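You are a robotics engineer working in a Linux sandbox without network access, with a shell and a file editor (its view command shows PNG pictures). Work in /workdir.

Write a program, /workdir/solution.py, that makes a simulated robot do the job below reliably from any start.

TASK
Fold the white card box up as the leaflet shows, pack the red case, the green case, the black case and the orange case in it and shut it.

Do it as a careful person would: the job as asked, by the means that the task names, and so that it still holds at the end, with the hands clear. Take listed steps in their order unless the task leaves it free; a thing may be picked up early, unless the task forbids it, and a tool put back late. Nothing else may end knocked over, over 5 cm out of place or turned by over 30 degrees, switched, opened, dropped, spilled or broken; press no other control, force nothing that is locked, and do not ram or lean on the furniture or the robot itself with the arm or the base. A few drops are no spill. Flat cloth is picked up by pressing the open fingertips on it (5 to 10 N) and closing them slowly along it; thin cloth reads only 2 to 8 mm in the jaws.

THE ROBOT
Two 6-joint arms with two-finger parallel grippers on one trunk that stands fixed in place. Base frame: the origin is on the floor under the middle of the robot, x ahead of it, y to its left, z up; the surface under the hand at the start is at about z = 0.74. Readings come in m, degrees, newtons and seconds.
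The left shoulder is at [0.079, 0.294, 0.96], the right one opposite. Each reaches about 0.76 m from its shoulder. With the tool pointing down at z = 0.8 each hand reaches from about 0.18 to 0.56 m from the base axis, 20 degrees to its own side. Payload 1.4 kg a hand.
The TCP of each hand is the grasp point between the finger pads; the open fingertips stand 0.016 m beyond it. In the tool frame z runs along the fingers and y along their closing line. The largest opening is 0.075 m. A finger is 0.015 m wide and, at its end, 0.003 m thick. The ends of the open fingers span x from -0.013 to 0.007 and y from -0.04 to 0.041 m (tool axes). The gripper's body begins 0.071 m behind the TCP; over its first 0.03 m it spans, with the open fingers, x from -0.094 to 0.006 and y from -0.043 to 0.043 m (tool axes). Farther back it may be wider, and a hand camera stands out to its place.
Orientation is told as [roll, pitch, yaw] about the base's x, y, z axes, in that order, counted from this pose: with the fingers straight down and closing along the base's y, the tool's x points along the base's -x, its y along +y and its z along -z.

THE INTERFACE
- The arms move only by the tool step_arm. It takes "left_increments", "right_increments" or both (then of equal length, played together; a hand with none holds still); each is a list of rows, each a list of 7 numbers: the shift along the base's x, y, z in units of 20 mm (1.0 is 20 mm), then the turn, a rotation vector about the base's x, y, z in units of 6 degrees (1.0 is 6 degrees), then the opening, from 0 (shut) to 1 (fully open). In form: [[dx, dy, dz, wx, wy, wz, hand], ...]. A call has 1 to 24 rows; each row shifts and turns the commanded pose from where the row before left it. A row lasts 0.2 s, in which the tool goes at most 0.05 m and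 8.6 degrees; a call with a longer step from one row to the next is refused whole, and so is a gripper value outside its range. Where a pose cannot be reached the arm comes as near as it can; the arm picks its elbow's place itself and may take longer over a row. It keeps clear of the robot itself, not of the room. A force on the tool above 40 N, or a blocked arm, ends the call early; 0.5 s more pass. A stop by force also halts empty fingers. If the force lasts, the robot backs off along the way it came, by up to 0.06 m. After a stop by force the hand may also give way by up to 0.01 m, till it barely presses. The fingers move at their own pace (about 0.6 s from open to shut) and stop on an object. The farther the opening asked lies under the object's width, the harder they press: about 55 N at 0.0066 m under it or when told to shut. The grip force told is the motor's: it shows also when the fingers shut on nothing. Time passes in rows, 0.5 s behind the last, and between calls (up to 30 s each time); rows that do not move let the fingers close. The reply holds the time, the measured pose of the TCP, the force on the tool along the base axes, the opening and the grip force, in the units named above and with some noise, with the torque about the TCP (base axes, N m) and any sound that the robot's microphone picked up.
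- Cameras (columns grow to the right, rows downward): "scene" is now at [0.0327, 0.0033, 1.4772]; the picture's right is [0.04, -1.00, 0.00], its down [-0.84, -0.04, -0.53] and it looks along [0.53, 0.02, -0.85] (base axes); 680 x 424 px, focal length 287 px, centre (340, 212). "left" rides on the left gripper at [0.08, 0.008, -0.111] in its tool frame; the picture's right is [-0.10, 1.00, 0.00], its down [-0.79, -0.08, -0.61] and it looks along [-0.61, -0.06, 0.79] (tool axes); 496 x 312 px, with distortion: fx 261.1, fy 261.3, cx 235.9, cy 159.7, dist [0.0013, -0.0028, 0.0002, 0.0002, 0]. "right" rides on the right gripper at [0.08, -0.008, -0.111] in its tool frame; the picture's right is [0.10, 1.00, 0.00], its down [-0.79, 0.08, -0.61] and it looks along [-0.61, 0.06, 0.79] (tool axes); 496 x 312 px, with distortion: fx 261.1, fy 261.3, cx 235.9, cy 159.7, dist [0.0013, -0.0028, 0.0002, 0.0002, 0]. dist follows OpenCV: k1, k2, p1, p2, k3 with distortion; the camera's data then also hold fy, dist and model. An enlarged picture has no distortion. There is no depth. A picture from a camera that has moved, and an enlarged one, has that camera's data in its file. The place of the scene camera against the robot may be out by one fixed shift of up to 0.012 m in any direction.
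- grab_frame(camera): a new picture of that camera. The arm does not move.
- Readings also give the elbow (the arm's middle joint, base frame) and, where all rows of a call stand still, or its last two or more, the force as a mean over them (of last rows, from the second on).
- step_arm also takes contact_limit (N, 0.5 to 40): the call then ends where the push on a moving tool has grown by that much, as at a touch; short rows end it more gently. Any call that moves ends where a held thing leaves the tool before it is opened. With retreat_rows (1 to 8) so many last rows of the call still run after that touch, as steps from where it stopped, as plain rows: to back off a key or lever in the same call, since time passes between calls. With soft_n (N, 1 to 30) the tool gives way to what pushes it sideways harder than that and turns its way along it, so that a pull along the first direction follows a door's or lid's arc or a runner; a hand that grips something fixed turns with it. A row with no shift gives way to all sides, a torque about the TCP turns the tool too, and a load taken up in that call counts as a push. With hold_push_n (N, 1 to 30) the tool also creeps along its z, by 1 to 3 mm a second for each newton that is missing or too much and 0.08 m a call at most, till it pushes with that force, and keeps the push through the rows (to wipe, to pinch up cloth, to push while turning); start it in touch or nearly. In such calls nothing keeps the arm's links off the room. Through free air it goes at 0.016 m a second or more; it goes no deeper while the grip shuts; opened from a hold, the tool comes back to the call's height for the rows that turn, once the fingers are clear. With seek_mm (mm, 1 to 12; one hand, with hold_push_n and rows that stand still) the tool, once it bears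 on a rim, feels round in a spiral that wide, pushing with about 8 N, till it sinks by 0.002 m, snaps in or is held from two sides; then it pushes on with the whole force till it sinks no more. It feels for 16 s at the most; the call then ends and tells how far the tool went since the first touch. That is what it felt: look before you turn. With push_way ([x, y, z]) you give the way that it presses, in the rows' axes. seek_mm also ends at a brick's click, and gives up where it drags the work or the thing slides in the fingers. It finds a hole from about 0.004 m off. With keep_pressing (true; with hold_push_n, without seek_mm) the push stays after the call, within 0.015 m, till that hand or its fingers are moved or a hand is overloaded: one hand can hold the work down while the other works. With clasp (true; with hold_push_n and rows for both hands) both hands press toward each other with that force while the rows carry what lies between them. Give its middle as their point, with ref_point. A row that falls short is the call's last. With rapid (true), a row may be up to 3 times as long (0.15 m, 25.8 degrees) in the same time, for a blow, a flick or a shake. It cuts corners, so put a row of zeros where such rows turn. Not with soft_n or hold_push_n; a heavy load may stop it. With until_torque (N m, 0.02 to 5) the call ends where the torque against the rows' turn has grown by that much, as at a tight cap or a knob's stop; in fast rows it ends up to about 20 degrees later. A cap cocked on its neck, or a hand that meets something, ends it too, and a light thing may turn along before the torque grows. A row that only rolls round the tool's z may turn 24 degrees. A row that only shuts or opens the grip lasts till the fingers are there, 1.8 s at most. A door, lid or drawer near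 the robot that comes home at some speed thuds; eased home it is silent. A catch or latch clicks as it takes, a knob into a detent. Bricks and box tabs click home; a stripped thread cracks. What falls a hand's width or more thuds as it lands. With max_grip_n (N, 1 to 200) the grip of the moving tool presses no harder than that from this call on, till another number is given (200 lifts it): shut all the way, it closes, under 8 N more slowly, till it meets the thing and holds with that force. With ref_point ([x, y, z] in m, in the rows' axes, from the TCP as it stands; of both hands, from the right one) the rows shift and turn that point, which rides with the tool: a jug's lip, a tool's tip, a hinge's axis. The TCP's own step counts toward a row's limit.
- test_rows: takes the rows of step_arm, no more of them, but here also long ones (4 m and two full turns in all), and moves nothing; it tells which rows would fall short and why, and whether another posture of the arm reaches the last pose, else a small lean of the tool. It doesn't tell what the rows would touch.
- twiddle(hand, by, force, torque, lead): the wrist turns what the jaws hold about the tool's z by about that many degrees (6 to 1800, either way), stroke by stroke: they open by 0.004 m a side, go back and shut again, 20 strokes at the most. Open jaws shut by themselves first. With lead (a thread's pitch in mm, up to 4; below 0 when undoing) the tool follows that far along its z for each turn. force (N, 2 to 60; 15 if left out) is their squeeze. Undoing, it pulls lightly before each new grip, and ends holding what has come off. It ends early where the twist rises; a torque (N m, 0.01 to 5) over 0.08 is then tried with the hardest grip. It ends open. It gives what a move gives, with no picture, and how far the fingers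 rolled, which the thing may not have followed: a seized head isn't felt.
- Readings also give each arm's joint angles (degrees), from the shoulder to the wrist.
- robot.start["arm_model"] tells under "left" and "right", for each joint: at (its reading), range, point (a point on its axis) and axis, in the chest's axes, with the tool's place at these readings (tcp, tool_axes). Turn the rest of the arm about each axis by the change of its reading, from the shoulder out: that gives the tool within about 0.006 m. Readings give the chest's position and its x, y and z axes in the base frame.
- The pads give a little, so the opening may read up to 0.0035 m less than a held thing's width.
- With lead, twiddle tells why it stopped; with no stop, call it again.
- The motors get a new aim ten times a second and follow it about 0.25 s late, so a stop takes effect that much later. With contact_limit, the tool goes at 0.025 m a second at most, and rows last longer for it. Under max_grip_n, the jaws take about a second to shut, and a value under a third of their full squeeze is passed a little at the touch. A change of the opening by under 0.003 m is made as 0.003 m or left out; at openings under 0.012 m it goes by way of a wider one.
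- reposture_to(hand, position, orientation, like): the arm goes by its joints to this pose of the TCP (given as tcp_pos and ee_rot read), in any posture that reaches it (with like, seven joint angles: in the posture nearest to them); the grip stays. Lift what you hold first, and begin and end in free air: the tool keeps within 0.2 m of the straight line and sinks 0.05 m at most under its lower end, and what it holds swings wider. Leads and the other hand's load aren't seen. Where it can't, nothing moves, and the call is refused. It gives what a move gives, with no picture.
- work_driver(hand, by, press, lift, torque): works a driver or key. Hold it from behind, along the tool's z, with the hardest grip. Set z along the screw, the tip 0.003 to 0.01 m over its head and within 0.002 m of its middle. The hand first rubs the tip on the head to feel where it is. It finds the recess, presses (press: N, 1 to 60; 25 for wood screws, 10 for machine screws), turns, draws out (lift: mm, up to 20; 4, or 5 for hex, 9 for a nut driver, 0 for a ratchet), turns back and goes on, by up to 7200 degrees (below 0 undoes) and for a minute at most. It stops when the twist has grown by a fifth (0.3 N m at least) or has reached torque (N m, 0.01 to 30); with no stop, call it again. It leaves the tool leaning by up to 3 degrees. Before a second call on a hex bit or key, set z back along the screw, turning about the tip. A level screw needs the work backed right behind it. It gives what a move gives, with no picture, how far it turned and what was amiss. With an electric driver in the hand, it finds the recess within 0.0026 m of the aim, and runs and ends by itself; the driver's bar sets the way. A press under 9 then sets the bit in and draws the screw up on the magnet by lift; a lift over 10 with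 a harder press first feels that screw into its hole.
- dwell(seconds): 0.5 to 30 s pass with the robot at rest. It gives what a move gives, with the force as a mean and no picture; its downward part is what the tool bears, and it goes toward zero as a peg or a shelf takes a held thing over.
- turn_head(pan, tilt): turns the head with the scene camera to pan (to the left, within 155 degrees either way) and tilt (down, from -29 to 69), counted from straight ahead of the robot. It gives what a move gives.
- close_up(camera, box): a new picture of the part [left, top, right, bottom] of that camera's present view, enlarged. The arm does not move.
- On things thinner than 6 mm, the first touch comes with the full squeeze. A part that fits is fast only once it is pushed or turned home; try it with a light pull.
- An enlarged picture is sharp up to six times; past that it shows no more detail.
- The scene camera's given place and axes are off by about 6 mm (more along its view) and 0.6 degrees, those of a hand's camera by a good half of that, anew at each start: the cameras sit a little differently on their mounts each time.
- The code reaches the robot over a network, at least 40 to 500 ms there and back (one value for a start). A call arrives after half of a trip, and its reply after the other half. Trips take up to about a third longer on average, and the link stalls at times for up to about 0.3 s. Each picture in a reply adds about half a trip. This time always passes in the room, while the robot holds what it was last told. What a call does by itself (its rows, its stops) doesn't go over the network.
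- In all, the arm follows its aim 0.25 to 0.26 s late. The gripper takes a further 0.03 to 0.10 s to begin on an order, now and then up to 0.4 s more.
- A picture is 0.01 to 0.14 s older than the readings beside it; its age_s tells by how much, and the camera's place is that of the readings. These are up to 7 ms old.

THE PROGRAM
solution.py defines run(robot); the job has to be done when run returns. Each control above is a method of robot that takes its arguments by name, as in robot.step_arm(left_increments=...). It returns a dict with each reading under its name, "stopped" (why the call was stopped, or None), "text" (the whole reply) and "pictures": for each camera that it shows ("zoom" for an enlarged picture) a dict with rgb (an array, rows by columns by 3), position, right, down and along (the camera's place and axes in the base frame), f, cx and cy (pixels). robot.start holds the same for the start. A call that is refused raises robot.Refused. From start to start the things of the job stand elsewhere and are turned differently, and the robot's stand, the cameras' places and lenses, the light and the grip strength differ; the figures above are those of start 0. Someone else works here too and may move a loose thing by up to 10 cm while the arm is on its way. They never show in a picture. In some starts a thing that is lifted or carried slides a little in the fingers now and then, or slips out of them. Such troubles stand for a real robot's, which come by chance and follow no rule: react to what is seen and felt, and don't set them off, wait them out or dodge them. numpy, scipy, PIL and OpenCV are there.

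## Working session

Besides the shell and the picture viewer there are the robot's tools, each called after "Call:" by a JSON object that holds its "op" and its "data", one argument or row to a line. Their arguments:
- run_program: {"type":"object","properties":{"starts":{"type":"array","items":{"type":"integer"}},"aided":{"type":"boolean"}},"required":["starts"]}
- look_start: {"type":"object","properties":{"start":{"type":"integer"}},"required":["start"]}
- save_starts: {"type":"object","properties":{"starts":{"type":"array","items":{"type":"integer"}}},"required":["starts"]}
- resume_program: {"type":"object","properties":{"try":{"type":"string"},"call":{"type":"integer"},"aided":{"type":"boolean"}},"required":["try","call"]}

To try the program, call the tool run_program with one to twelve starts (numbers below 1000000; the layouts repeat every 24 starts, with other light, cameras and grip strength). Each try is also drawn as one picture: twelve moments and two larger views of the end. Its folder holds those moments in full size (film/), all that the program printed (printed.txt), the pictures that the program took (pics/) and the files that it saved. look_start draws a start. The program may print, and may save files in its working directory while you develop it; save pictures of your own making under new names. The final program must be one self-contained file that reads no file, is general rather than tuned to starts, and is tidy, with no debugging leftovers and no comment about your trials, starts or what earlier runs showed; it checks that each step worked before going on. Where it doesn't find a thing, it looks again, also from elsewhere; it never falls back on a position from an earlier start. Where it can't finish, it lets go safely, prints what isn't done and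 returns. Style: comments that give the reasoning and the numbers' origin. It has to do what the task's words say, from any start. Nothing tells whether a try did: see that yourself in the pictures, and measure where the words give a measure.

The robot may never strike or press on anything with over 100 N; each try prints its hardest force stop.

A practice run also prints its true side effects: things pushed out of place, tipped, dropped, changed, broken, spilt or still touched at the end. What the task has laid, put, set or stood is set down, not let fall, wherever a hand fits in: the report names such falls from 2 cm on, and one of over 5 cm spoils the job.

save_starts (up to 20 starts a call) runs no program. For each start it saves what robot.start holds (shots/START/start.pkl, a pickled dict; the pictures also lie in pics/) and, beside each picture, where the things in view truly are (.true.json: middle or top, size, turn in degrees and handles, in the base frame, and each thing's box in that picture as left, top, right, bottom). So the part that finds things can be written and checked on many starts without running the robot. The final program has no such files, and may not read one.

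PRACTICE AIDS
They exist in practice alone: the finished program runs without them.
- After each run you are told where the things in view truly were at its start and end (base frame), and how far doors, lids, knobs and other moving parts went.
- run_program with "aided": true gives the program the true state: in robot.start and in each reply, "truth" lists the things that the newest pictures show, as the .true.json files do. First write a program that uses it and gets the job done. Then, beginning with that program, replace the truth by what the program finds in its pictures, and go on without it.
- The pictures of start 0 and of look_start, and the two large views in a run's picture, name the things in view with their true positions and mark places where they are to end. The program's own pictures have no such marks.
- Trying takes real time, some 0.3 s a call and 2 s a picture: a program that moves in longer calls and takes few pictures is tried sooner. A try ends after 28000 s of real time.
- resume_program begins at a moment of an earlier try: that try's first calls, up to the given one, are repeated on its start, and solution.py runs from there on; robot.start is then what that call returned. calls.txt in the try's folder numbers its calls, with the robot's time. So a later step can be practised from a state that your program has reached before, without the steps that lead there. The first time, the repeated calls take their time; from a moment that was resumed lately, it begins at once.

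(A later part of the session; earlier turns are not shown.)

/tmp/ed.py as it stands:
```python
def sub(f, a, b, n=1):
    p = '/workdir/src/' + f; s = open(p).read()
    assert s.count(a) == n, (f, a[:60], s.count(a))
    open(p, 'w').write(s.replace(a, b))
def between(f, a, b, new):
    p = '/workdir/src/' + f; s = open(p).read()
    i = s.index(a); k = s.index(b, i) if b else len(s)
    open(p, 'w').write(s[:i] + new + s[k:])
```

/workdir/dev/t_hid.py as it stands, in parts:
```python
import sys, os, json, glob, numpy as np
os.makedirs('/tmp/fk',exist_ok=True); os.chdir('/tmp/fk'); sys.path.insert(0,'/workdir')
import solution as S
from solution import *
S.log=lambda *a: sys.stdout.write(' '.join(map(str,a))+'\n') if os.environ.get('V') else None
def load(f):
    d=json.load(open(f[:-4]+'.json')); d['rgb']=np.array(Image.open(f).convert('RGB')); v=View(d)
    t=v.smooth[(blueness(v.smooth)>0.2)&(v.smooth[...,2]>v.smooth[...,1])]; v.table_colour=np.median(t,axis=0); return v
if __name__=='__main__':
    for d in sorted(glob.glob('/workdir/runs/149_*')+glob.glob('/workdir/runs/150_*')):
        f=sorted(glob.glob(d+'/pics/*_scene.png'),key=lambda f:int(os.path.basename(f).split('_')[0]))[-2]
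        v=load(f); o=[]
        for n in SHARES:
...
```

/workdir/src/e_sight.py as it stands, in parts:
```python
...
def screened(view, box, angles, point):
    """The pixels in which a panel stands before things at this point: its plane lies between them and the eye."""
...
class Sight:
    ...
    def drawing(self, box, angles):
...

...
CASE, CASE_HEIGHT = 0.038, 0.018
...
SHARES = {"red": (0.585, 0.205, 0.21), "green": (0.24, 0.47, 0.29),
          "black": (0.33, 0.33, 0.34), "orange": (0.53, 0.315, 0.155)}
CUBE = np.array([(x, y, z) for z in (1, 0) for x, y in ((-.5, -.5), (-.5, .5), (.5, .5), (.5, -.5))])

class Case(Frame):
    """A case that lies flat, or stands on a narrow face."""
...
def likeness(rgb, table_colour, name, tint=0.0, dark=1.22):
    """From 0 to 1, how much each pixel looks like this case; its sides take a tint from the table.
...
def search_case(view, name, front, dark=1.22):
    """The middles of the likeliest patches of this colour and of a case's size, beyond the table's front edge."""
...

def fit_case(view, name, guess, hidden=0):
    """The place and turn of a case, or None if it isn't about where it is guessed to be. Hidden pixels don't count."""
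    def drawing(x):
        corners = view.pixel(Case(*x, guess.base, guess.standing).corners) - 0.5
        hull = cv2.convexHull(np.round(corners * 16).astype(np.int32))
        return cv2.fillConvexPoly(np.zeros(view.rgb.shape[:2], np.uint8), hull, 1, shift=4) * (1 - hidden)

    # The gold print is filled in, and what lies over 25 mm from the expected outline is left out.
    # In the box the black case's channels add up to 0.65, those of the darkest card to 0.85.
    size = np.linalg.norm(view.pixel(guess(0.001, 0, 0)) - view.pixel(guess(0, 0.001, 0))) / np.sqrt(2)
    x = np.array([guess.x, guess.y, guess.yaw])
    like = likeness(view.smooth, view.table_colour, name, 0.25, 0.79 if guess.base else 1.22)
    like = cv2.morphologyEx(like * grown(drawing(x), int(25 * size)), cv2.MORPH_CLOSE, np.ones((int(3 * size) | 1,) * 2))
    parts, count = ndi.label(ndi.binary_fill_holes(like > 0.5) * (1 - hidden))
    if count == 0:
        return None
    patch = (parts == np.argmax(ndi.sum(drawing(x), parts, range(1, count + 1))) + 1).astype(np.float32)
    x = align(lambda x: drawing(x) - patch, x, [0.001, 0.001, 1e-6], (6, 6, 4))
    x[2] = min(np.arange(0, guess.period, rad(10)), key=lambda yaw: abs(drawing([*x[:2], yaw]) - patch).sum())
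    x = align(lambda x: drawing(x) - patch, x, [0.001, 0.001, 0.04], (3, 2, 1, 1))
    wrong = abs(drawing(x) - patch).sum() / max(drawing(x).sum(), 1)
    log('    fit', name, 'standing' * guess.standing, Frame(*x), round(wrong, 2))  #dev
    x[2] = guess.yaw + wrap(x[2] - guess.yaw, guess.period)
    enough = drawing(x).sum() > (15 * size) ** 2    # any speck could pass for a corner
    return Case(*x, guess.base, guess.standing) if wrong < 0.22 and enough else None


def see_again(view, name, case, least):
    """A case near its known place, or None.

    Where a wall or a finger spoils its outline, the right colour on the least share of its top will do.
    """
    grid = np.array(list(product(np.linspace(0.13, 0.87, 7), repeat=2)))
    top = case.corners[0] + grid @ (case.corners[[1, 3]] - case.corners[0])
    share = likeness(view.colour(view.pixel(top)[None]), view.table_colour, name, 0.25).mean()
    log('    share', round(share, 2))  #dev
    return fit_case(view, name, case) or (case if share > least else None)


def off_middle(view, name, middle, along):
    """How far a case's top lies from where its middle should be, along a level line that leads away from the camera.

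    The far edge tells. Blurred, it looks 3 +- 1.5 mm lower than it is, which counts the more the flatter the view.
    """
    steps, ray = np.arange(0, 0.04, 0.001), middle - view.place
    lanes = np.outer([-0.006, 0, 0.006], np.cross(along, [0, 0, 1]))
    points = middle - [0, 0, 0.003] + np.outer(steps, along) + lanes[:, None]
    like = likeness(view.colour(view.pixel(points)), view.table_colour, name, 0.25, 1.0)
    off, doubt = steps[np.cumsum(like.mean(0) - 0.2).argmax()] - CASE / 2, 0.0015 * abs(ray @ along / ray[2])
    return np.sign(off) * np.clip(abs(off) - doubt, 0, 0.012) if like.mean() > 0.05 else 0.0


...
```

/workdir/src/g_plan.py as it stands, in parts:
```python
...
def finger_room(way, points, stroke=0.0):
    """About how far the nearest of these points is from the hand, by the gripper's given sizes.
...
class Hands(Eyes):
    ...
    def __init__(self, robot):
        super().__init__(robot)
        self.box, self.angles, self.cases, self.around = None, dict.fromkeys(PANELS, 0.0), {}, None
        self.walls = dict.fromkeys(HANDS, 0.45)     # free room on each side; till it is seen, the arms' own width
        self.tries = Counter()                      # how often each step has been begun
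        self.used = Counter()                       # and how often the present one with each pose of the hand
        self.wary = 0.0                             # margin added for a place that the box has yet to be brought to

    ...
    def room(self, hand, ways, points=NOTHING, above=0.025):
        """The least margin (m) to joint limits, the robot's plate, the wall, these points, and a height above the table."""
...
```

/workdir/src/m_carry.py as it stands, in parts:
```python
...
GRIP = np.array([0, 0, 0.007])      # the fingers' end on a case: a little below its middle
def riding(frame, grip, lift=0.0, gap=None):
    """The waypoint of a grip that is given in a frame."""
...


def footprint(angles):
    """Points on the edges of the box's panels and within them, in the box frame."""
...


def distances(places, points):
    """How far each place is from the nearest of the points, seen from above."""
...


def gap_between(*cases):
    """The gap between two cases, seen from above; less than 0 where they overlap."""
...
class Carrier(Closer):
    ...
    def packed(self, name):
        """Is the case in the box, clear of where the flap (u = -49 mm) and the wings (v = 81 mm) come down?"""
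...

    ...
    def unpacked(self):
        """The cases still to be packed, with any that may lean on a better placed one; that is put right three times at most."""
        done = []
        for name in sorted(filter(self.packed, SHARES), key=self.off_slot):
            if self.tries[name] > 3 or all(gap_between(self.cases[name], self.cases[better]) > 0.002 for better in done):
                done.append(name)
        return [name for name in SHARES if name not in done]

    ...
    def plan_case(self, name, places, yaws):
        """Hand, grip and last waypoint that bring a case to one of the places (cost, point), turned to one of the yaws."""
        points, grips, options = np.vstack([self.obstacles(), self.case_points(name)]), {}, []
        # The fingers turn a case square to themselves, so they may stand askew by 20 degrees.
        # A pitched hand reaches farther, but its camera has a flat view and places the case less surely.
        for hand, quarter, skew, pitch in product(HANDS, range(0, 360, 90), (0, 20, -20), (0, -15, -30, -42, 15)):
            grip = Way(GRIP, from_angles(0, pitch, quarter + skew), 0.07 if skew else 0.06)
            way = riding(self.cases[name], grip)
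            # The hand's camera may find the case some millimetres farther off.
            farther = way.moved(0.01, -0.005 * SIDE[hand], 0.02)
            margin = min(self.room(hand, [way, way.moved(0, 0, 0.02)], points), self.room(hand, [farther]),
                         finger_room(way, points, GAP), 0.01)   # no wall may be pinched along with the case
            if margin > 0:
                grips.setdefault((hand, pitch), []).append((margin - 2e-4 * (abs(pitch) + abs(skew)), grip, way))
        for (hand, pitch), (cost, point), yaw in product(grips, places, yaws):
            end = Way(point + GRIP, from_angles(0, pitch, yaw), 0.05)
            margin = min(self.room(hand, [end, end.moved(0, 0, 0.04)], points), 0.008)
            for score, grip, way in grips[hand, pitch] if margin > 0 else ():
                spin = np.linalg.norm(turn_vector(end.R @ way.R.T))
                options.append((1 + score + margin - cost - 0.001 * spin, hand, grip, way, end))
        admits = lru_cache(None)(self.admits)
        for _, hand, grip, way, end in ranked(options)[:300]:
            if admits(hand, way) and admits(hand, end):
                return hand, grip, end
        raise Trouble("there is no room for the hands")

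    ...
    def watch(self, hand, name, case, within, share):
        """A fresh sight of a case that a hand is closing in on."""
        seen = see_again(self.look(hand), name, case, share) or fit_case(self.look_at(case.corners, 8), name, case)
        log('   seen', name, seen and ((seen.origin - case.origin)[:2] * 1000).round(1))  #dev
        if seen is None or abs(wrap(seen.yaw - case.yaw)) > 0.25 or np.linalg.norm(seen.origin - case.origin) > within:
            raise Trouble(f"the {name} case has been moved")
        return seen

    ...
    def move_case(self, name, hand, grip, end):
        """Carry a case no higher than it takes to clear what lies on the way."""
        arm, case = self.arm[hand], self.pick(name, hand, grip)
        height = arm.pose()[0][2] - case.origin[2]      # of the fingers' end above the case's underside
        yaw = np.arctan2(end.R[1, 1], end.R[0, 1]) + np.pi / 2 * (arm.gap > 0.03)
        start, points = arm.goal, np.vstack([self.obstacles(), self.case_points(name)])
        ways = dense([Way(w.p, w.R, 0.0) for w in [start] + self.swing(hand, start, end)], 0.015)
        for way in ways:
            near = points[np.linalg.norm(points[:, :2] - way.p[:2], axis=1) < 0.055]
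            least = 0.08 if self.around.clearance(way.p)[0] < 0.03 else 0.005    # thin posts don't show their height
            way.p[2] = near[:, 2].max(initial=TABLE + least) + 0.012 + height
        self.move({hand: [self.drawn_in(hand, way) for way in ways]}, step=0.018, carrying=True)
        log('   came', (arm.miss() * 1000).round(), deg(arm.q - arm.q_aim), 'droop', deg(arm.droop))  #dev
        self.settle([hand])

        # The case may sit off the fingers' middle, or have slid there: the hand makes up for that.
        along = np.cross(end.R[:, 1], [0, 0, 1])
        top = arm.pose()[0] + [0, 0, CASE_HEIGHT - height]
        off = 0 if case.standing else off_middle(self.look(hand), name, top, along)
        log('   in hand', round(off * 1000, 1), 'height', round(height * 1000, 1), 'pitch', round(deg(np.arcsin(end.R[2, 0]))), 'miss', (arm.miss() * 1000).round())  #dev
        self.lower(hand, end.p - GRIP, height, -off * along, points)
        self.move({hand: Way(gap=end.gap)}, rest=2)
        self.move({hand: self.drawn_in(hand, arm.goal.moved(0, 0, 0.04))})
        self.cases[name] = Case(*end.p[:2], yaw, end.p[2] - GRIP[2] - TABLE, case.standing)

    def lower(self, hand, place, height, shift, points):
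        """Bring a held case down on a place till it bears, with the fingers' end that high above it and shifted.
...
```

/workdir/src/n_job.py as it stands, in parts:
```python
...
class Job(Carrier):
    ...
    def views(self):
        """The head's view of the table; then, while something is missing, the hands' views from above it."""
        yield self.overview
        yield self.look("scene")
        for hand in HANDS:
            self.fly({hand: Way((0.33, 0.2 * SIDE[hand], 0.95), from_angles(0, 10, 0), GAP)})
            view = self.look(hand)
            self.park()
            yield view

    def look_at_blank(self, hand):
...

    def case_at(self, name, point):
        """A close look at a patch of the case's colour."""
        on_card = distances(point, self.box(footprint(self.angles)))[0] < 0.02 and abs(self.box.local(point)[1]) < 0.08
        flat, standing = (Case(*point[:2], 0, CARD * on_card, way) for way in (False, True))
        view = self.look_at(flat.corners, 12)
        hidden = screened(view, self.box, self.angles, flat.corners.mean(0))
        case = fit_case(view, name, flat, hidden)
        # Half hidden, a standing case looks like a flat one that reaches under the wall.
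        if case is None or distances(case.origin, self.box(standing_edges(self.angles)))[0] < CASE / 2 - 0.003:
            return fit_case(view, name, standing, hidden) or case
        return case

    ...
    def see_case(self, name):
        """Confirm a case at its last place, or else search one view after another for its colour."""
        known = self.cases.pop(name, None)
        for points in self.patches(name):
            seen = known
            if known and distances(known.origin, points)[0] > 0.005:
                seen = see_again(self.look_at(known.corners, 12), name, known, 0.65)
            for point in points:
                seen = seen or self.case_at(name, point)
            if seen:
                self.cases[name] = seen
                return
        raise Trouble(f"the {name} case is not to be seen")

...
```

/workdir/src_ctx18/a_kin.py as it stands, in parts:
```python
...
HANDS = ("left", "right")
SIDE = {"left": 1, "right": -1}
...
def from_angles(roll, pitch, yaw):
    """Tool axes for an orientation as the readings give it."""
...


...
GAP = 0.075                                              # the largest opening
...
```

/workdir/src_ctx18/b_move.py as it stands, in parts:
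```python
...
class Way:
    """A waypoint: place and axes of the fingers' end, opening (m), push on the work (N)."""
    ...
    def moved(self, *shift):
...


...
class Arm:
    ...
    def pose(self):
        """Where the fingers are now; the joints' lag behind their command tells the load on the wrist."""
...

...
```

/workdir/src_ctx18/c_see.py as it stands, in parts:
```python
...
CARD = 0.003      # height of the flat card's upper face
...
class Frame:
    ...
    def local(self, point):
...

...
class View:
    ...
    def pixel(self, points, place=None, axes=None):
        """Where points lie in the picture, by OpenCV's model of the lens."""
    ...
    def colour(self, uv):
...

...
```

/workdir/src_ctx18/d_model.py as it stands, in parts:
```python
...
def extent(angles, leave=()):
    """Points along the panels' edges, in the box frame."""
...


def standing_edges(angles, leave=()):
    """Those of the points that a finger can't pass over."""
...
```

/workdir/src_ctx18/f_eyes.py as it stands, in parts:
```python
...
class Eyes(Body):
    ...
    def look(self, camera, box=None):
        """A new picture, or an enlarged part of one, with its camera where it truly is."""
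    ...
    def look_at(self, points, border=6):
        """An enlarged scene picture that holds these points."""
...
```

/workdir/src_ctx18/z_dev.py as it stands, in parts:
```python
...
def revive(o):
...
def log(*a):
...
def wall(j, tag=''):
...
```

View /workdir/pics/m.png

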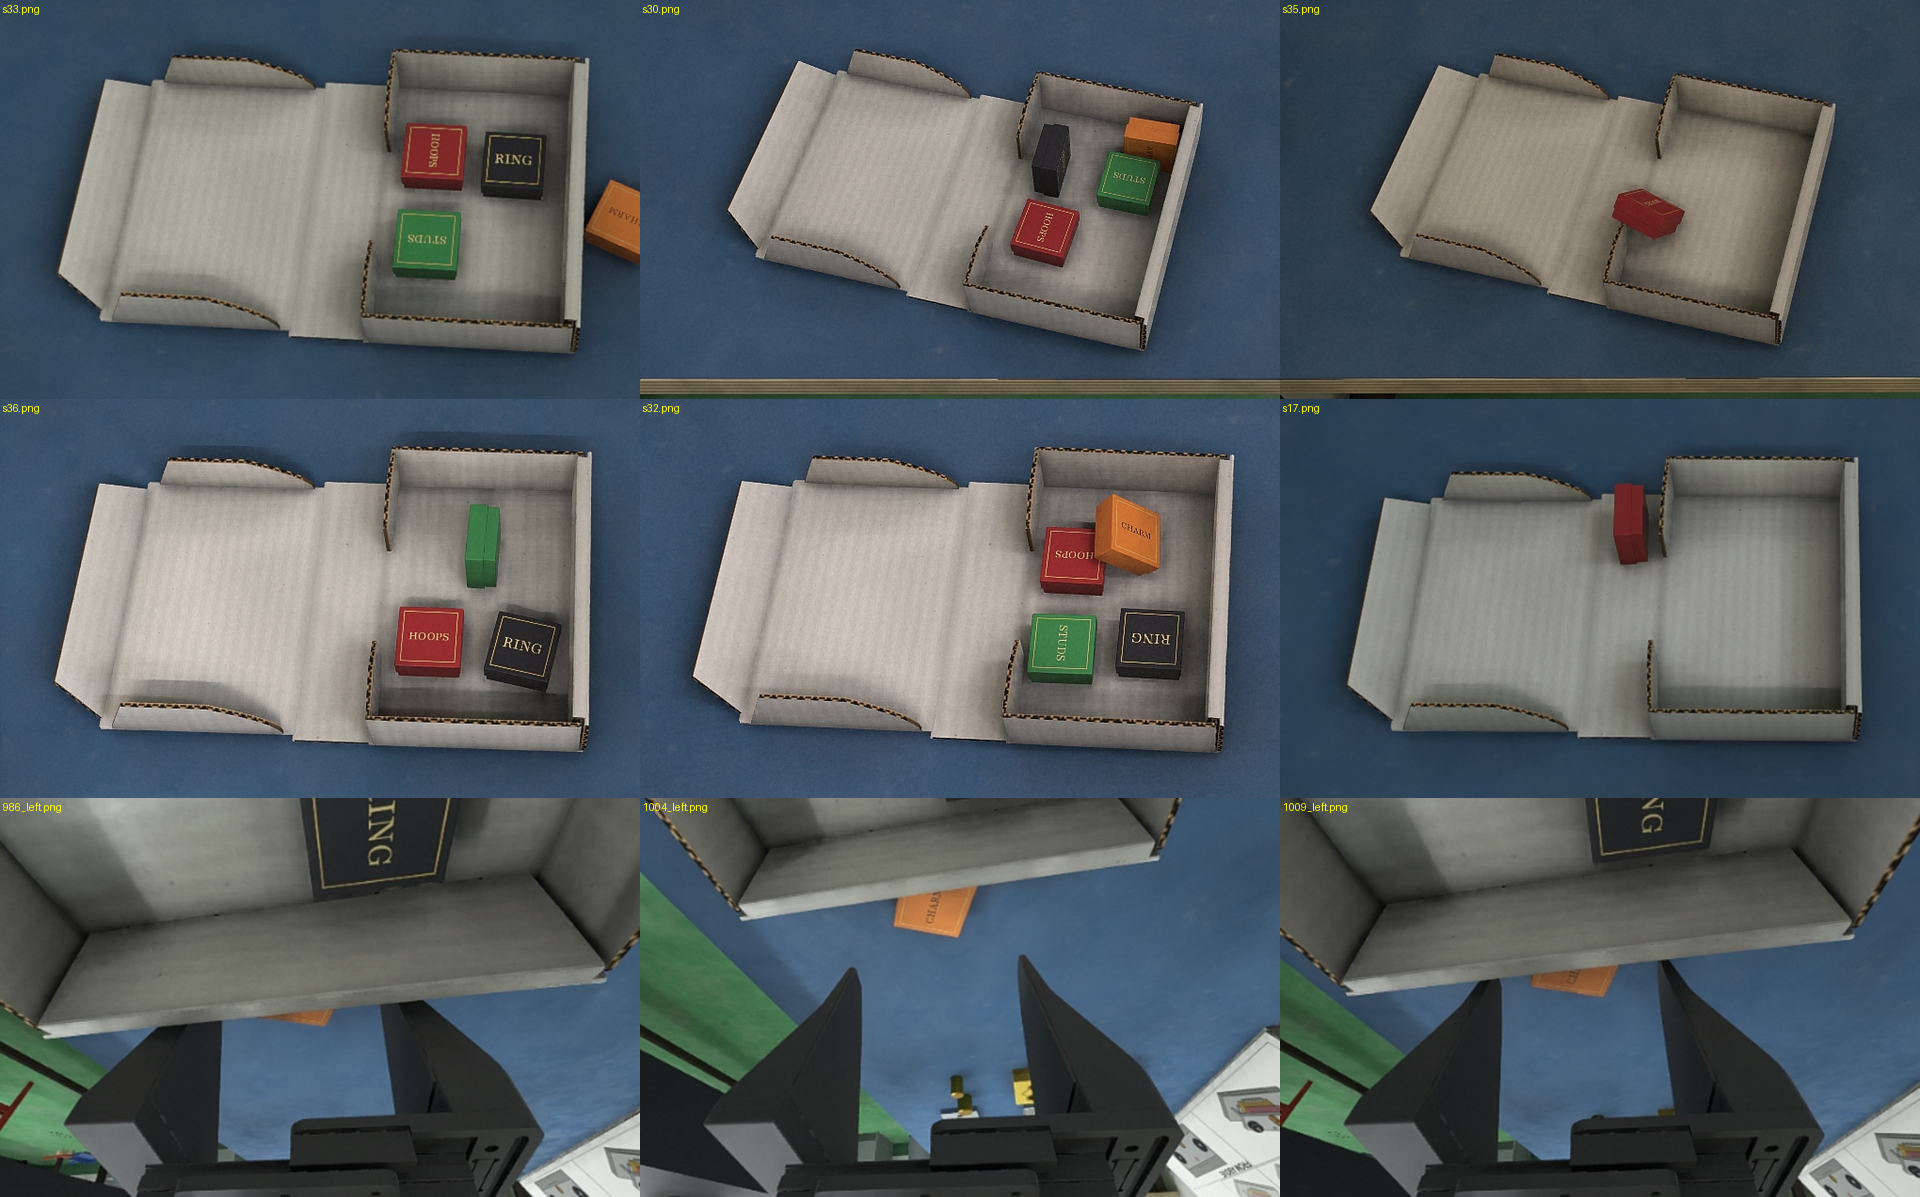

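```bash
cd /workdir && python3 - <<'EOF'
import sys; sys.path.insert(0,'dev')
from ed import *
sub('e_sight.py','''def fit_case(view, name, guess, hidden=0):
    """The place and turn of a case, or None if it isn't about where it is guessed to be. Hidden pixels don't count."""
''','''def match_case(view, name, guess, hidden=0):
    """The case near a guess that suits the picture best, after the share of it that doesn't. Hidden pixels don't count."""
''')
sub('e_sight.py','''    if count == 0:
        return None
    patch''','''    if count == 0:
        return 1.0, guess
    patch''')
between('e_sight.py','''    enough = drawing(x).sum()''','''def off_middle''','''    enough = drawing(x).sum() > (15 * size) ** 2    # any speck could pass for a corner
    return wrong if enough else 1.0, Case(*x, guess.base, guess.standing)


def fit_case(view, name, guess):
    """The place and turn of a case, or None if it isn't about where it is guessed to be."""
    wrong, case = match_case(view, name, guess)
    return case if wrong < CLEAN_FIT else None


def see_again(view, name, case, least, hidden=False):
    """A case near its known place, or None.

    Where a wall or a finger spoils its outline, it will do that the least share of its top has its colour or is hidden.
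    """
    grid = np.array(list(product(np.linspace(0.13, 0.87, 7), repeat=2)))
    uv = view.pixel(case.corners[0] + grid @ (case.corners[[1, 3]] - case.corners[0]))
    hidden = ndi.map_coordinates(np.zeros(view.rgb.shape[:2]) + hidden, uv.T[::-1], order=0)
    share = np.maximum(likeness(view.colour(uv[None]), view.table_colour, name, 0.25), hidden).mean()
    log('    share', round(share, 2))  #dev
    return fit_case(view, name, case) or (case if share > least else None)


''')
sub('e_sight.py','''CUBE = np''','''CLEAN_FIT = 0.22    # blur and print leave less than this share of a plainly seen case unexplained
CUBE = np''')
sub('m_carry.py','''        seen = see_again(self.look(hand), name, case, share) or fit_case(self.look_at(case.corners, 8), name, case)
''','''        view = self.look(hand)
        hidden = screened(view, self.box, self.angles, case.corners.mean(0))
        seen = see_again(view, name, case, share, hidden) or fit_case(self.look_at(case.corners, 8), name, case)
''')
between('m_carry.py','''        # The fingers turn a case square''','''        for (hand, pitch), (cost, point), yaw''','''        # The fingers turn a case square to themselves, so they may stand askew by 20 degrees if they open wider.
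        # Little play round the case is the last choice. These are skew, play and cost.
        styles, standing = ((0, 0.022, 0), (20, 0.032, 0.004), (-20, 0.032, 0.004), (0, 0.012, 0.008)), self.cases[name].standing
        # A pitched hand reaches farther, but its camera has a flat view and places the case less surely.
        for hand, quarter, (skew, play, cost), pitch in product(HANDS, range(0, 360, 90), styles, (0, -15, -30, -42, 15)):
            # A standing case is taken by its upper half, above any flat neighbour.
            width = CASE_HEIGHT if standing and quarter % 180 else CASE
            grip = Way(GRIP + [0, 0, 0.017 * standing], from_angles(0, pitch, quarter + skew), width + play)
            way = riding(self.cases[name], grip)
            # The hand's camera may find the case some millimetres farther off.
            farther = way.moved(0.01, -0.005 * SIDE[hand], 0.02)
            margin = min(self.room(hand, [way, way.moved(0, 0, 0.02)], points), self.room(hand, [farther]),
                         finger_room(way, points, GAP), 0.01)   # no wall may be pinched along with the case
            if margin > 0:
                grips.setdefault((hand, pitch), []).append((margin - cost - 2e-4 * abs(pitch), grip, way))
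''')
between('m_carry.py','''        """The cases still to be packed, with''','''        return [name for name in SHARES if name not in done]''','''        """The cases still to be packed.

        One that has fallen in, or may lean on a better placed one, is laid anew, but three times at most.
        """
        done = []
        for name in sorted(filter(self.packed, SHARES), key=self.off_slot):
            free = all(gap_between(self.cases[name], self.cases[better]) > 0.002 for better in done)
            if (free and name not in self.lifted) or self.tries[name] > 3:
                done.append(name)
''')
sub('m_carry.py','''        height = arm.pose()[0][2] - case.origin[2] ''','''        self.lifted.add(name)
        height = arm.pose()[0][2] - case.origin[2] ''')
sub('m_carry.py','''        self.lower(hand, end.p - GRIP, height, -off * along, points)
''','''        self.lower(hand, end.p - GRIP, height, -off * along, points)
        self.lifted.remove(name)
''')
sub('g_plan.py','''        self.wary = 0.0      ''','''        self.lifted = set()                         # cases that have been taken up and not yet set down
        self.wary = 0.0      ''')
between('n_job.py','''    def case_at(''','''            if seen:
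                self.cases[name] = seen''','''    def case_at(self, name, point, limit):
        """A close look at a patch of the case's colour. Gives the case, flat or standing, if its misfit is under the limit."""
        on_card = distances(point, self.box(footprint(self.angles)))[0] < 0.02 and abs(self.box.local(point)[1]) < 0.08
        guesses = [Case(*point[:2], 0, CARD * on_card, standing) for standing in (False, True)]
        view = self.look_at(guesses[0].corners, 12)
        hidden = screened(view, self.box, self.angles, guesses[0].corners.mean(0))
        (as_flat, flat), (as_standing, standing) = (match_case(view, name, guess, hidden) for guess in guesses)
        # Half hidden, a standing case looks like a flat one that reaches under the wall.
        cramped = distances(flat.origin, self.box(standing_edges(self.angles)))[0] < CASE / 2 - 0.003
        if as_standing < limit and (cramped or as_standing < 0.7 * as_flat or as_flat >= limit):
            return standing
        return flat if as_flat < limit else None

    def patches(self, name):
        """Where the case's colour shows, view by view, and the misfit to allow there.

        The box gets a close and lenient look: a case that has slipped may lie in its shade or lean on a wall.
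        """
        for view in self.views():
            yield search_case(view, name, self.around.front), CLEAN_FIT
            if view is self.overview:
                close = self.look_at(self.box(extent(self.angles)), 20)
                yield search_case(close, name, self.around.front, 0.85), 2 * CLEAN_FIT

    def see_case(self, name):
        """Confirm a case at its last place, or else search one view after another for its colour."""
        known = self.cases.pop(name, None)
        for points, limit in self.patches(name):
            seen = known
            if known and distances(known.origin, points)[0] > 0.005:
                seen = see_again(self.look_at(known.corners, 12), name, known, 0.65)
            for point in points:
                seen = seen or self.case_at(name, point, limit)
''')
EOF
./mk.sh x4
cat > dev/t_hid4.py <<'EOF'
import sys; sys.path.insert(0,'/workdir/dev')
from t_hid import *
P='/workdir/runs/151_start2/'
d=revive(pickle.load(open(P+'s17.pkl','rb'))); n,ck=pickle.load(open(P+'ck_16.pkl','rb')); err=ck['scene_error']
fs=sorted(glob.glob(P+'pics/6[3-7]*_*.png')); sys.stdout.write(' '.join(os.path.basename(f) for f in fs)+'\n')
EOF
python3 dev/t_hid4.py; sed -n '/DROP red/,/^P16/p' runs/151_start2/log.txt | cut -c1-90 | uniq | tail -22; for s in 14 22 16; do grep -A12 "STOP.*left the" runs/151_start$s/log.txt | grep -E "^P|MOVE|STOP" | cut -c1-130 | tail -4; done
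```

```text
630_left.png 640_scene.png 641_zoom.png 642_zoom.png 643_zoom.png 644_zoom.png 645_scene.png 646_zoom.png 647_zoom.png 648_zoom.png 651_left.png 654_zoom.png 657_right.png 660_zoom.png 661_zoom.png 662_scene.png 663_zoom.png 664_zoom.png 665_zoom.png 666_zoom.png 667_scene.png 668_zoom.png 669_zoom.png 670_zoom.png 673_left.png 676_zoom.png 679_right.png
    fit red standing (0.4749, 0.0968, 10.8) 0.58
    fit red  (0.4812, 0.0978, 2.0) 0.44
    fit red standing (0.4745, 0.0967, 9.9) 0.58
    fit red  (0.4812, 0.0977, 2.0) 0.44
    fit red standing (0.4747, 0.1032, 82.4) 0.3
   TRUE red [ 82. -50.  22.] tilt 90 seen None
!! Trying again: the red case is not to be seen
 s19 (0.4220, 0.0246, 89.0) [ 1.  -0.4 -0. ] [0. 0.] fw=90 wt=90 iw=90 flap=47 ls=90 lfe=9
    fit red  (0.4815, 0.0978, 1.8) 0.44
    fit red standing (0.4749, 0.0970, 11.5) 0.57
    fit red  (0.4815, 0.0978, 2.8) 0.44
    fit red standing (0.4749, 0.0969, 11.0) 0.57
    fit red  (0.4817, 0.0977, 2.3) 0.44
    fit red standing (0.4750, 0.0970, 11.5) 0.57
    fit red  (0.4814, 0.0977, 2.5) 0.43
    fit red standing (0.4748, 0.0969, 10.8) 0.57
    fit red  (0.4816, 0.0978, 2.8) 0.44
    fit red standing (0.4745, 0.0968, 10.8) 0.57
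    fit red  (0.4817, 0.0979, 5.4) 0.44
    fit red standing (0.4744, 0.1052, 93.4) 0.16
   TRUE red [ 82. -50.  22.] tilt 90 seen [ 82. -51.  22.]
P16 call 658 t 927 cpu 44: ['red'] 1
STOP stopped in row 8 (right hand): the held thing left the tool; the commanded pose is now the measured one
STOP stopped in row 6 (right hand): the held thing left the tool; the commanded pose is now the measured one
P25 call 781 t 1214 cpu 62: ['black'] 1
  MOVE black right from [-265.   93.    0.]  to [-20.  30.  10.] gripR [ 0.  0. 90.]
STOP stopped in row 9 (left hand): the held thing left the tool; the commanded pose is now the measured one
P23 call 729 t 1334 cpu 51: ['black'] 0
  MOVE black right from [-218.   81.    0.]  to [-20.  30.  10.] gripR [   0.    0. -110.]
```

```bash
cd /workdir && ls && ls src && wc -l src/* && cat final.sh mk.sh && diff -r src_ctx18 src | head -400
```

```text
__pycache__
dev
final.sh
final_120.py
final_132.py
final_135.py
final_149.py
hold
lg.sh
ll.sh
log.txt
mk.sh
mont.py
old
pics
runs
shots
sm.sh
solution.py
src
src_ctx10
src_ctx11
src_ctx12
src_ctx13
src_ctx14
src_ctx16
src_ctx17
src_ctx18
src_ctx7
start0
a_kin.py
b_move.py
c_see.py
d_model.py
e_sight.py
f_eyes.py
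g_plan.py
h_fold.py
i_ears.py
k_wall.py
l_lid.py
m_carry.py
n_job.py
x0.py
x1.py
x2.py
x3.py
x4.py
z_dev.py
   138 src/a_kin.py
   287 src/b_move.py
   191 src/c_see.py
    81 src/d_model.py
   309 src/e_sight.py
   121 src/f_eyes.py
   284 src/g_plan.py
   180 src/h_fold.py
    72 src/i_ears.py
   198 src/k_wall.py
   176 src/l_lid.py
   302 src/m_carry.py
   309 src/n_job.py
     3 src/x0.py
     8 src/x1.py
     6 src/x2.py
    13 src/x3.py
    35 src/x4.py
   101 src/z_dev.py
  2814 total
#!/bin/bash
# the finished program: no dev lines
cd /workdir/src; cat [a-w]_*.py | grep -v '#dev' > ../solution.py; cd ..; python3 -m py_compile solution.py
grep -nE '\b(log|keep|report|trace|peek|snap|open|stop_info)\(' solution.py
python3 dev/lint.py solution.py; wc -l solution.py
#!/bin/bash
cd /workdir/src; cat [a-w]_*.py z_dev.py $1.py > ../solution.py; python3 -m py_compile ../solution.py
diff -r src_ctx18/e_sight.py src/e_sight.py
39a40,50
> def screened(view, box, angles, point):
>     """The pixels in which a panel stands before things at this point: its plane lies between them and the eye."""
>     canvas = np.zeros(view.rgb.shape[:2], np.uint8)
>     for name, (corners, *_) in FACETS.items():
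>         R, t = folding(name, angles)
>         if np.prod((box.local([view.place, point]) - t) @ R[:, 2] - CARD / 2) < 0:
>             uv = np.round((view.pixel(box(corners @ R.T + t)) - 0.5) * 16).astype(np.int32)
>             cv2.fillConvexPoly(canvas, cv2.convexHull(uv), 1, shift=4)
>     return grown(canvas, 4)
> 
> 
144a156
> CLEAN_FIT = 0.22    # blur and print leave less than this share of a plainly seen case unexplained
173c185
< def search_case(view, name, front):
---
> def search_case(view, name, front, dark=1.22):
177c189
<     like = likeness(view.top_view(x, y, TABLE + 0.012), view.table_colour, name)
---
>     like = likeness(view.top_view(x, y, TABLE + 0.012), view.table_colour, name, dark=dark)
190,191c202,203
< def fit_case(view, name, guess):
<     """The place and turn of a case, or None if it isn't about where it is guessed to be."""
---
> def match_case(view, name, guess, hidden=0):
>     """The case near a guess that suits the picture best, after the share of it that doesn't. Hidden pixels don't count."""
195c207
<         return cv2.fillConvexPoly(np.zeros(view.rgb.shape[:2], np.uint8), hull, 1, shift=4)
---
>         return cv2.fillConvexPoly(np.zeros(view.rgb.shape[:2], np.uint8), hull, 1, shift=4) * (1 - hidden)
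203c215
<     parts, count = ndi.label(ndi.binary_fill_holes(like > 0.5))
---
>     parts, count = ndi.label(ndi.binary_fill_holes(like > 0.5) * (1 - hidden))
205c217
<         return None
---
>         return 1.0, guess
213c225,232
<     return Case(*x, guess.base, guess.standing) if wrong < 0.22 and drawing(x).any() else None
---
>     enough = drawing(x).sum() > (15 * size) ** 2    # any speck could pass for a corner
>     return wrong if enough else 1.0, Case(*x, guess.base, guess.standing)
> 
> 
> def fit_case(view, name, guess):
>     """The place and turn of a case, or None if it isn't about where it is guessed to be."""
>     wrong, case = match_case(view, name, guess)
>     return case if wrong < CLEAN_FIT else None
216c235
< def see_again(view, name, case, least):
---
> def see_again(view, name, case, least, hidden=False):
219c238
<     Where a wall or a finger spoils its outline, the right colour on the least share of its top will do.
---
>     Where a wall or a finger spoils its outline, it will do that the least share of its top has its colour or is hidden.
222,223c241,243
<     top = case.corners[0] + grid @ (case.corners[[1, 3]] - case.corners[0])
<     share = likeness(view.colour(view.pixel(top)[None]), view.table_colour, name, 0.25).mean()
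---
>     uv = view.pixel(case.corners[0] + grid @ (case.corners[[1, 3]] - case.corners[0]))
>     hidden = ndi.map_coordinates(np.zeros(view.rgb.shape[:2]) + hidden, uv.T[::-1], order=0)
>     share = np.maximum(likeness(view.colour(uv[None]), view.table_colour, name, 0.25), hidden).mean()
diff -r src_ctx18/g_plan.py src/g_plan.py
23,24c23,27
< def finger_room(way, points):
<     """About how far the nearest of these points is from the hand, by the gripper's given sizes."""
---
> def finger_room(way, points, stroke=0.0):
>     """About how far the nearest of these points is from the hand, by the gripper's given sizes.
> 
>     With a stroke, the space that each finger sweeps in shutting by so much counts too.
>     """
30c33
<     finger = np.max([z, x - 0.007, (-0.005 - back - x) * 0.7, -0.09 - x, y - thickness, -y], axis=0)
---
>     finger = np.max([z, x - 0.007, (-0.005 - back - x) * 0.7, -0.09 - x, y - thickness, -y - stroke], axis=0)
65a69
>         self.lifted = set()                         # cases that have been taken up and not yet set down
diff -r src_ctx18/m_carry.py src/m_carry.py
114c114,117
<         """The cases still to be packed, with any that may lean on a better placed one; that is put right three times at most."""
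---
>         """The cases still to be packed.
> 
>         One that has fallen in, or may lean on a better placed one, is laid anew, but three times at most.
>         """
117c120,121
<             if self.tries[name] > 3 or all(gap_between(self.cases[name], self.cases[better]) > 0.002 for better in done):
---
>             free = all(gap_between(self.cases[name], self.cases[better]) > 0.002 for better in done)
>             if (free and name not in self.lifted) or self.tries[name] > 3:
127c131,133
<         # The fingers turn a case square to themselves, so they may stand askew by 20 degrees.
---
>         # The fingers turn a case square to themselves, so they may stand askew by 20 degrees if they open wider.
>         # Little play round the case is the last choice. These are skew, play and cost.
>         styles, standing = ((0, 0.022, 0), (20, 0.032, 0.004), (-20, 0.032, 0.004), (0, 0.012, 0.008)), self.cases[name].standing
129,130c135,138
<         for hand, quarter, skew, pitch in product(HANDS, range(0, 360, 90), (0, 20, -20), (0, -15, -30, -42, 15)):
<             grip = Way(GRIP, from_angles(0, pitch, quarter + skew), 0.07 if skew else 0.06)
---
>         for hand, quarter, (skew, play, cost), pitch in product(HANDS, range(0, 360, 90), styles, (0, -15, -30, -42, 15)):
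>             # A standing case is taken by its upper half, above any flat neighbour.
>             width = CASE_HEIGHT if standing and quarter % 180 else CASE
>             grip = Way(GRIP + [0, 0, 0.017 * standing], from_angles(0, pitch, quarter + skew), width + play)
134c142,143
<             margin = min(self.room(hand, [way, way.moved(0, 0, 0.02)], points), self.room(hand, [farther]), 0.01)
---
>             margin = min(self.room(hand, [way, way.moved(0, 0, 0.02)], points), self.room(hand, [farther]),
>                          finger_room(way, points, GAP), 0.01)   # no wall may be pinched along with the case
136c145
<                 grips.setdefault((hand, pitch), []).append((margin - 2e-4 * (abs(pitch) + abs(skew)), grip, way))
---
>                 grips.setdefault((hand, pitch), []).append((margin - cost - 2e-4 * abs(pitch), grip, way))
156c165,167
<         seen = see_again(self.look(hand), name, case, share) or fit_case(self.look_at(case.corners, 8), name, case)
---
>         view = self.look(hand)
>         hidden = screened(view, self.box, self.angles, case.corners.mean(0))
>         seen = see_again(view, name, case, share, hidden) or fit_case(self.look_at(case.corners, 8), name, case)
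180a192
>         self.lifted.add(name)
198a211
>         self.lifted.remove(name)
diff -r src_ctx18/n_job.py src/n_job.py
119,120c119,120
<     def case_at(self, name, point):
<         """A close look at a patch of the case's colour."""
---
>     def case_at(self, name, point, limit):
>         """A close look at a patch of the case's colour. Gives the case, flat or standing, if its misfit is under the limit."""
122,124c122,141
<         flat, standing = (Case(*point[:2], 0, CARD * on_card, way) for way in (False, True))
<         view = self.look_at(flat.corners, 12)
<         return fit_case(view, name, flat) or fit_case(view, name, standing)
---
>         guesses = [Case(*point[:2], 0, CARD * on_card, standing) for standing in (False, True)]
>         view = self.look_at(guesses[0].corners, 12)
>         hidden = screened(view, self.box, self.angles, guesses[0].corners.mean(0))
>         (as_flat, flat), (as_standing, standing) = (match_case(view, name, guess, hidden) for guess in guesses)
>         # Half hidden, a standing case looks like a flat one that reaches under the wall.
>         cramped = distances(flat.origin, self.box(standing_edges(self.angles)))[0] < CASE / 2 - 0.003
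>         if as_standing < limit and (cramped or as_standing < 0.7 * as_flat or as_flat >= limit):
>             return standing
>         return flat if as_flat < limit else None
> 
>     def patches(self, name):
>         """Where the case's colour shows, view by view, and the misfit to allow there.
> 
>         The box gets a close and lenient look: a case that has slipped may lie in its shade or lean on a wall.
>         """
>         for view in self.views():
>             yield search_case(view, name, self.around.front), CLEAN_FIT
>             if view is self.overview:
>                 close = self.look_at(self.box(extent(self.angles)), 20)
>                 yield search_case(close, name, self.around.front, 0.85), 2 * CLEAN_FIT
129,130c146,147
<         for view in self.views():
<             seen, points = known, search_case(view, name, self.around.front)
---
>         for points, limit in self.patches(name):
>             seen = known
134c151
<                 seen = seen or self.case_at(name, point)
---
>                 seen = seen or self.case_at(name, point, limit)
Only in src: x4.py
```

```bash
cd /workdir && sed -n 140,260p src/e_sight.py
```

```text
        best = self.match(box, guesses, free)
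        for guess in guesses[1:]:
            if not 0.25 < sum(self.misfit(*best)) < 20:
                break
            best = max(best, self.match(box, [guess], free), key=lambda fit: self.score(*fit))
        return best


# ---------------------------------------------------------------- seeing the cases
# Sizes and colours are measured on pictures. Colours are shares of red, green and blue, once the
# picture is balanced on the table's colour.

CASE, CASE_HEIGHT = 0.038, 0.018
TABLE_COLOUR = np.array([0.29, 0.41, 0.57])
SHARES = {"red": (0.585, 0.205, 0.21), "green": (0.24, 0.47, 0.29),
          "black": (0.33, 0.33, 0.34), "orange": (0.53, 0.315, 0.155)}
CLEAN_FIT = 0.22    # blur and print leave less than this share of a plainly seen case unexplained
CUBE = np.array([(x, y, z) for z in (1, 0) for x, y in ((-.5, -.5), (-.5, .5), (.5, .5), (.5, -.5))])


class Case(Frame):
    """A case that lies flat, or stands on a narrow face."""

    def __init__(self, x, y, yaw, base=0.0, standing=False):
        super().__init__(x, y, yaw, base)
        self.standing, self.period = standing, np.pi if standing else np.pi / 2
        self.corners = self(CUBE * ((CASE_HEIGHT, CASE, CASE) if standing else (CASE, CASE, CASE_HEIGHT)))

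    def rim(self):
        """Points round its top."""
        return np.insert(rim_points(self.corners[:4, :2], 0.006, 0.004, 0)[0], 2, self.corners[0, 2], axis=1)


def likeness(rgb, table_colour, name, tint=0.0, dark=1.22):
    """From 0 to 1, how much each pixel looks like this case; its sides take a tint from the table.

    The black case shares its hue with the card, so its channels must also add up to less than dark.
    """
    rgb = rgb / table_colour * TABLE_COLOUR
    total = rgb.sum(-1) + 1e-3
    off, bluer = rgb / total[..., None] - SHARES[name], TABLE_COLOUR / TABLE_COLOUR.sum() - SHARES[name]
    off = np.linalg.norm(off - np.clip(off @ bluer / (bluer @ bluer), -tint / 2, tint)[..., None] * bluer, axis=-1)
    return np.clip(2.2 - off / 0.035, 0, 1) * (np.clip(5.5 - 5 * total / dark, 0, 1) if name == "black" else 1)


def search_case(view, name, front, dark=1.22):
    """The middles of the likeliest patches of this colour and of a case's size, beyond the table's front edge."""
    cell, found = 0.002, []
    x, y = np.arange(front - 0.005, 0.9, cell), np.arange(-0.54, 0.54, cell)
    like = likeness(view.top_view(x, y, TABLE + 0.012), view.table_colour, name, dark=dark)
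    radius = np.hypot(*np.mgrid[-18:19, -18:19]) * cell
    disc, ring = radius < 0.018, (radius > 0.03) & (radius < 0.036)
    pattern = disc / disc.sum() - 1.2 * ring / ring.sum()     # the colour within the case's edges, none beyond its corners
    match = cv2.filter2D(like.astype(np.float32), -1, pattern, borderType=cv2.BORDER_CONSTANT)
    for _ in range(5):
        _, score, _, (j, i) = cv2.minMaxLoc(match)
        if score > 0.3:
            found.append((x[i], y[j], TABLE))
        cv2.circle(match, (j, i), 16, 0, -1)
    return np.reshape(found, (-1, 3))


def match_case(view, name, guess, hidden=0):
    """The case near a guess that suits the picture best, after the share of it that doesn't. Hidden pixels don't count."""
    def drawing(x):
        corners = view.pixel(Case(*x, guess.base, guess.standing).corners) - 0.5
        hull = cv2.convexHull(np.round(corners * 16).astype(np.int32))
        return cv2.fillConvexPoly(np.zeros(view.rgb.shape[:2], np.uint8), hull, 1, shift=4) * (1 - hidden)

    # The gold print is filled in, and what lies over 25 mm from the expected outline is left out.
    # In the box the black case's channels add up to 0.65, those of the darkest card to 0.85.
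    size = np.linalg.norm(view.pixel(guess(0.001, 0, 0)) - view.pixel(guess(0, 0.001, 0))) / np.sqrt(2)
    x = np.array([guess.x, guess.y, guess.yaw])
    like = likeness(view.smooth, view.table_colour, name, 0.25, 0.79 if guess.base else 1.22)
    like = cv2.morphologyEx(like * grown(drawing(x), int(25 * size)), cv2.MORPH_CLOSE, np.ones((int(3 * size) | 1,) * 2))
    parts, count = ndi.label(ndi.binary_fill_holes(like > 0.5) * (1 - hidden))
    if count == 0:
        return 1.0, guess
    patch = (parts == np.argmax(ndi.sum(drawing(x), parts, range(1, count + 1))) + 1).astype(np.float32)
    x = align(lambda x: drawing(x) - patch, x, [0.001, 0.001, 1e-6], (6, 6, 4))
    x[2] = min(np.arange(0, guess.period, rad(10)), key=lambda yaw: abs(drawing([*x[:2], yaw]) - patch).sum())
    x = align(lambda x: drawing(x) - patch, x, [0.001, 0.001, 0.04], (3, 2, 1, 1))
    wrong = abs(drawing(x) - patch).sum() / max(drawing(x).sum(), 1)
    log('    fit', name, 'standing' * guess.standing, Frame(*x), round(wrong, 2))  #dev
    x[2] = guess.yaw + wrap(x[2] - guess.yaw, guess.period)
    enough = drawing(x).sum() > (15 * size) ** 2    # any speck could pass for a corner
    return wrong if enough else 1.0, Case(*x, guess.base, guess.standing)


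def fit_case(view, name, guess):
    """The place and turn of a case, or None if it isn't about where it is guessed to be."""
    wrong, case = match_case(view, name, guess)
    return case if wrong < CLEAN_FIT else None


def see_again(view, name, case, least, hidden=False):
    """A case near its known place, or None.

    Where a wall or a finger spoils its outline, it will do that the least share of its top has its colour or is hidden.
    """
    grid = np.array(list(product(np.linspace(0.13, 0.87, 7), repeat=2)))
    uv = view.pixel(case.corners[0] + grid @ (case.corners[[1, 3]] - case.corners[0]))
    hidden = ndi.map_coordinates(np.zeros(view.rgb.shape[:2]) + hidden, uv.T[::-1], order=0)
    share = np.maximum(likeness(view.colour(uv[None]), view.table_colour, name, 0.25), hidden).mean()
    log('    share', round(share, 2))  #dev
    return fit_case(view, name, case) or (case if share > least else None)


def off_middle(view, name, middle, along):
    """How far a case's top lies from where its middle should be, along a level line that leads away from the camera.

    The far edge tells. Blurred, it looks 3 +- 1.5 mm lower than it is, which counts the more the flatter the view.
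    """
    steps, ray = np.arange(0, 0.04, 0.001), middle - view.place
    lanes = np.outer([-0.006, 0, 0.006], np.cross(along, [0, 0, 1]))
    points = middle - [0, 0, 0.003] + np.outer(steps, along) + lanes[:, None]
    like = likeness(view.colour(view.pixel(points)), view.table_colour, name, 0.25, 1.0)
    off, doubt = steps[np.cumsum(like.mean(0) - 0.2).argmax()] - CASE / 2, 0.0015 * abs(ray @ along / ray[2])
    return np.sign(off) * np.clip(abs(off) - doubt, 0, 0.012) if like.mean() > 0.05 else 0.0
```

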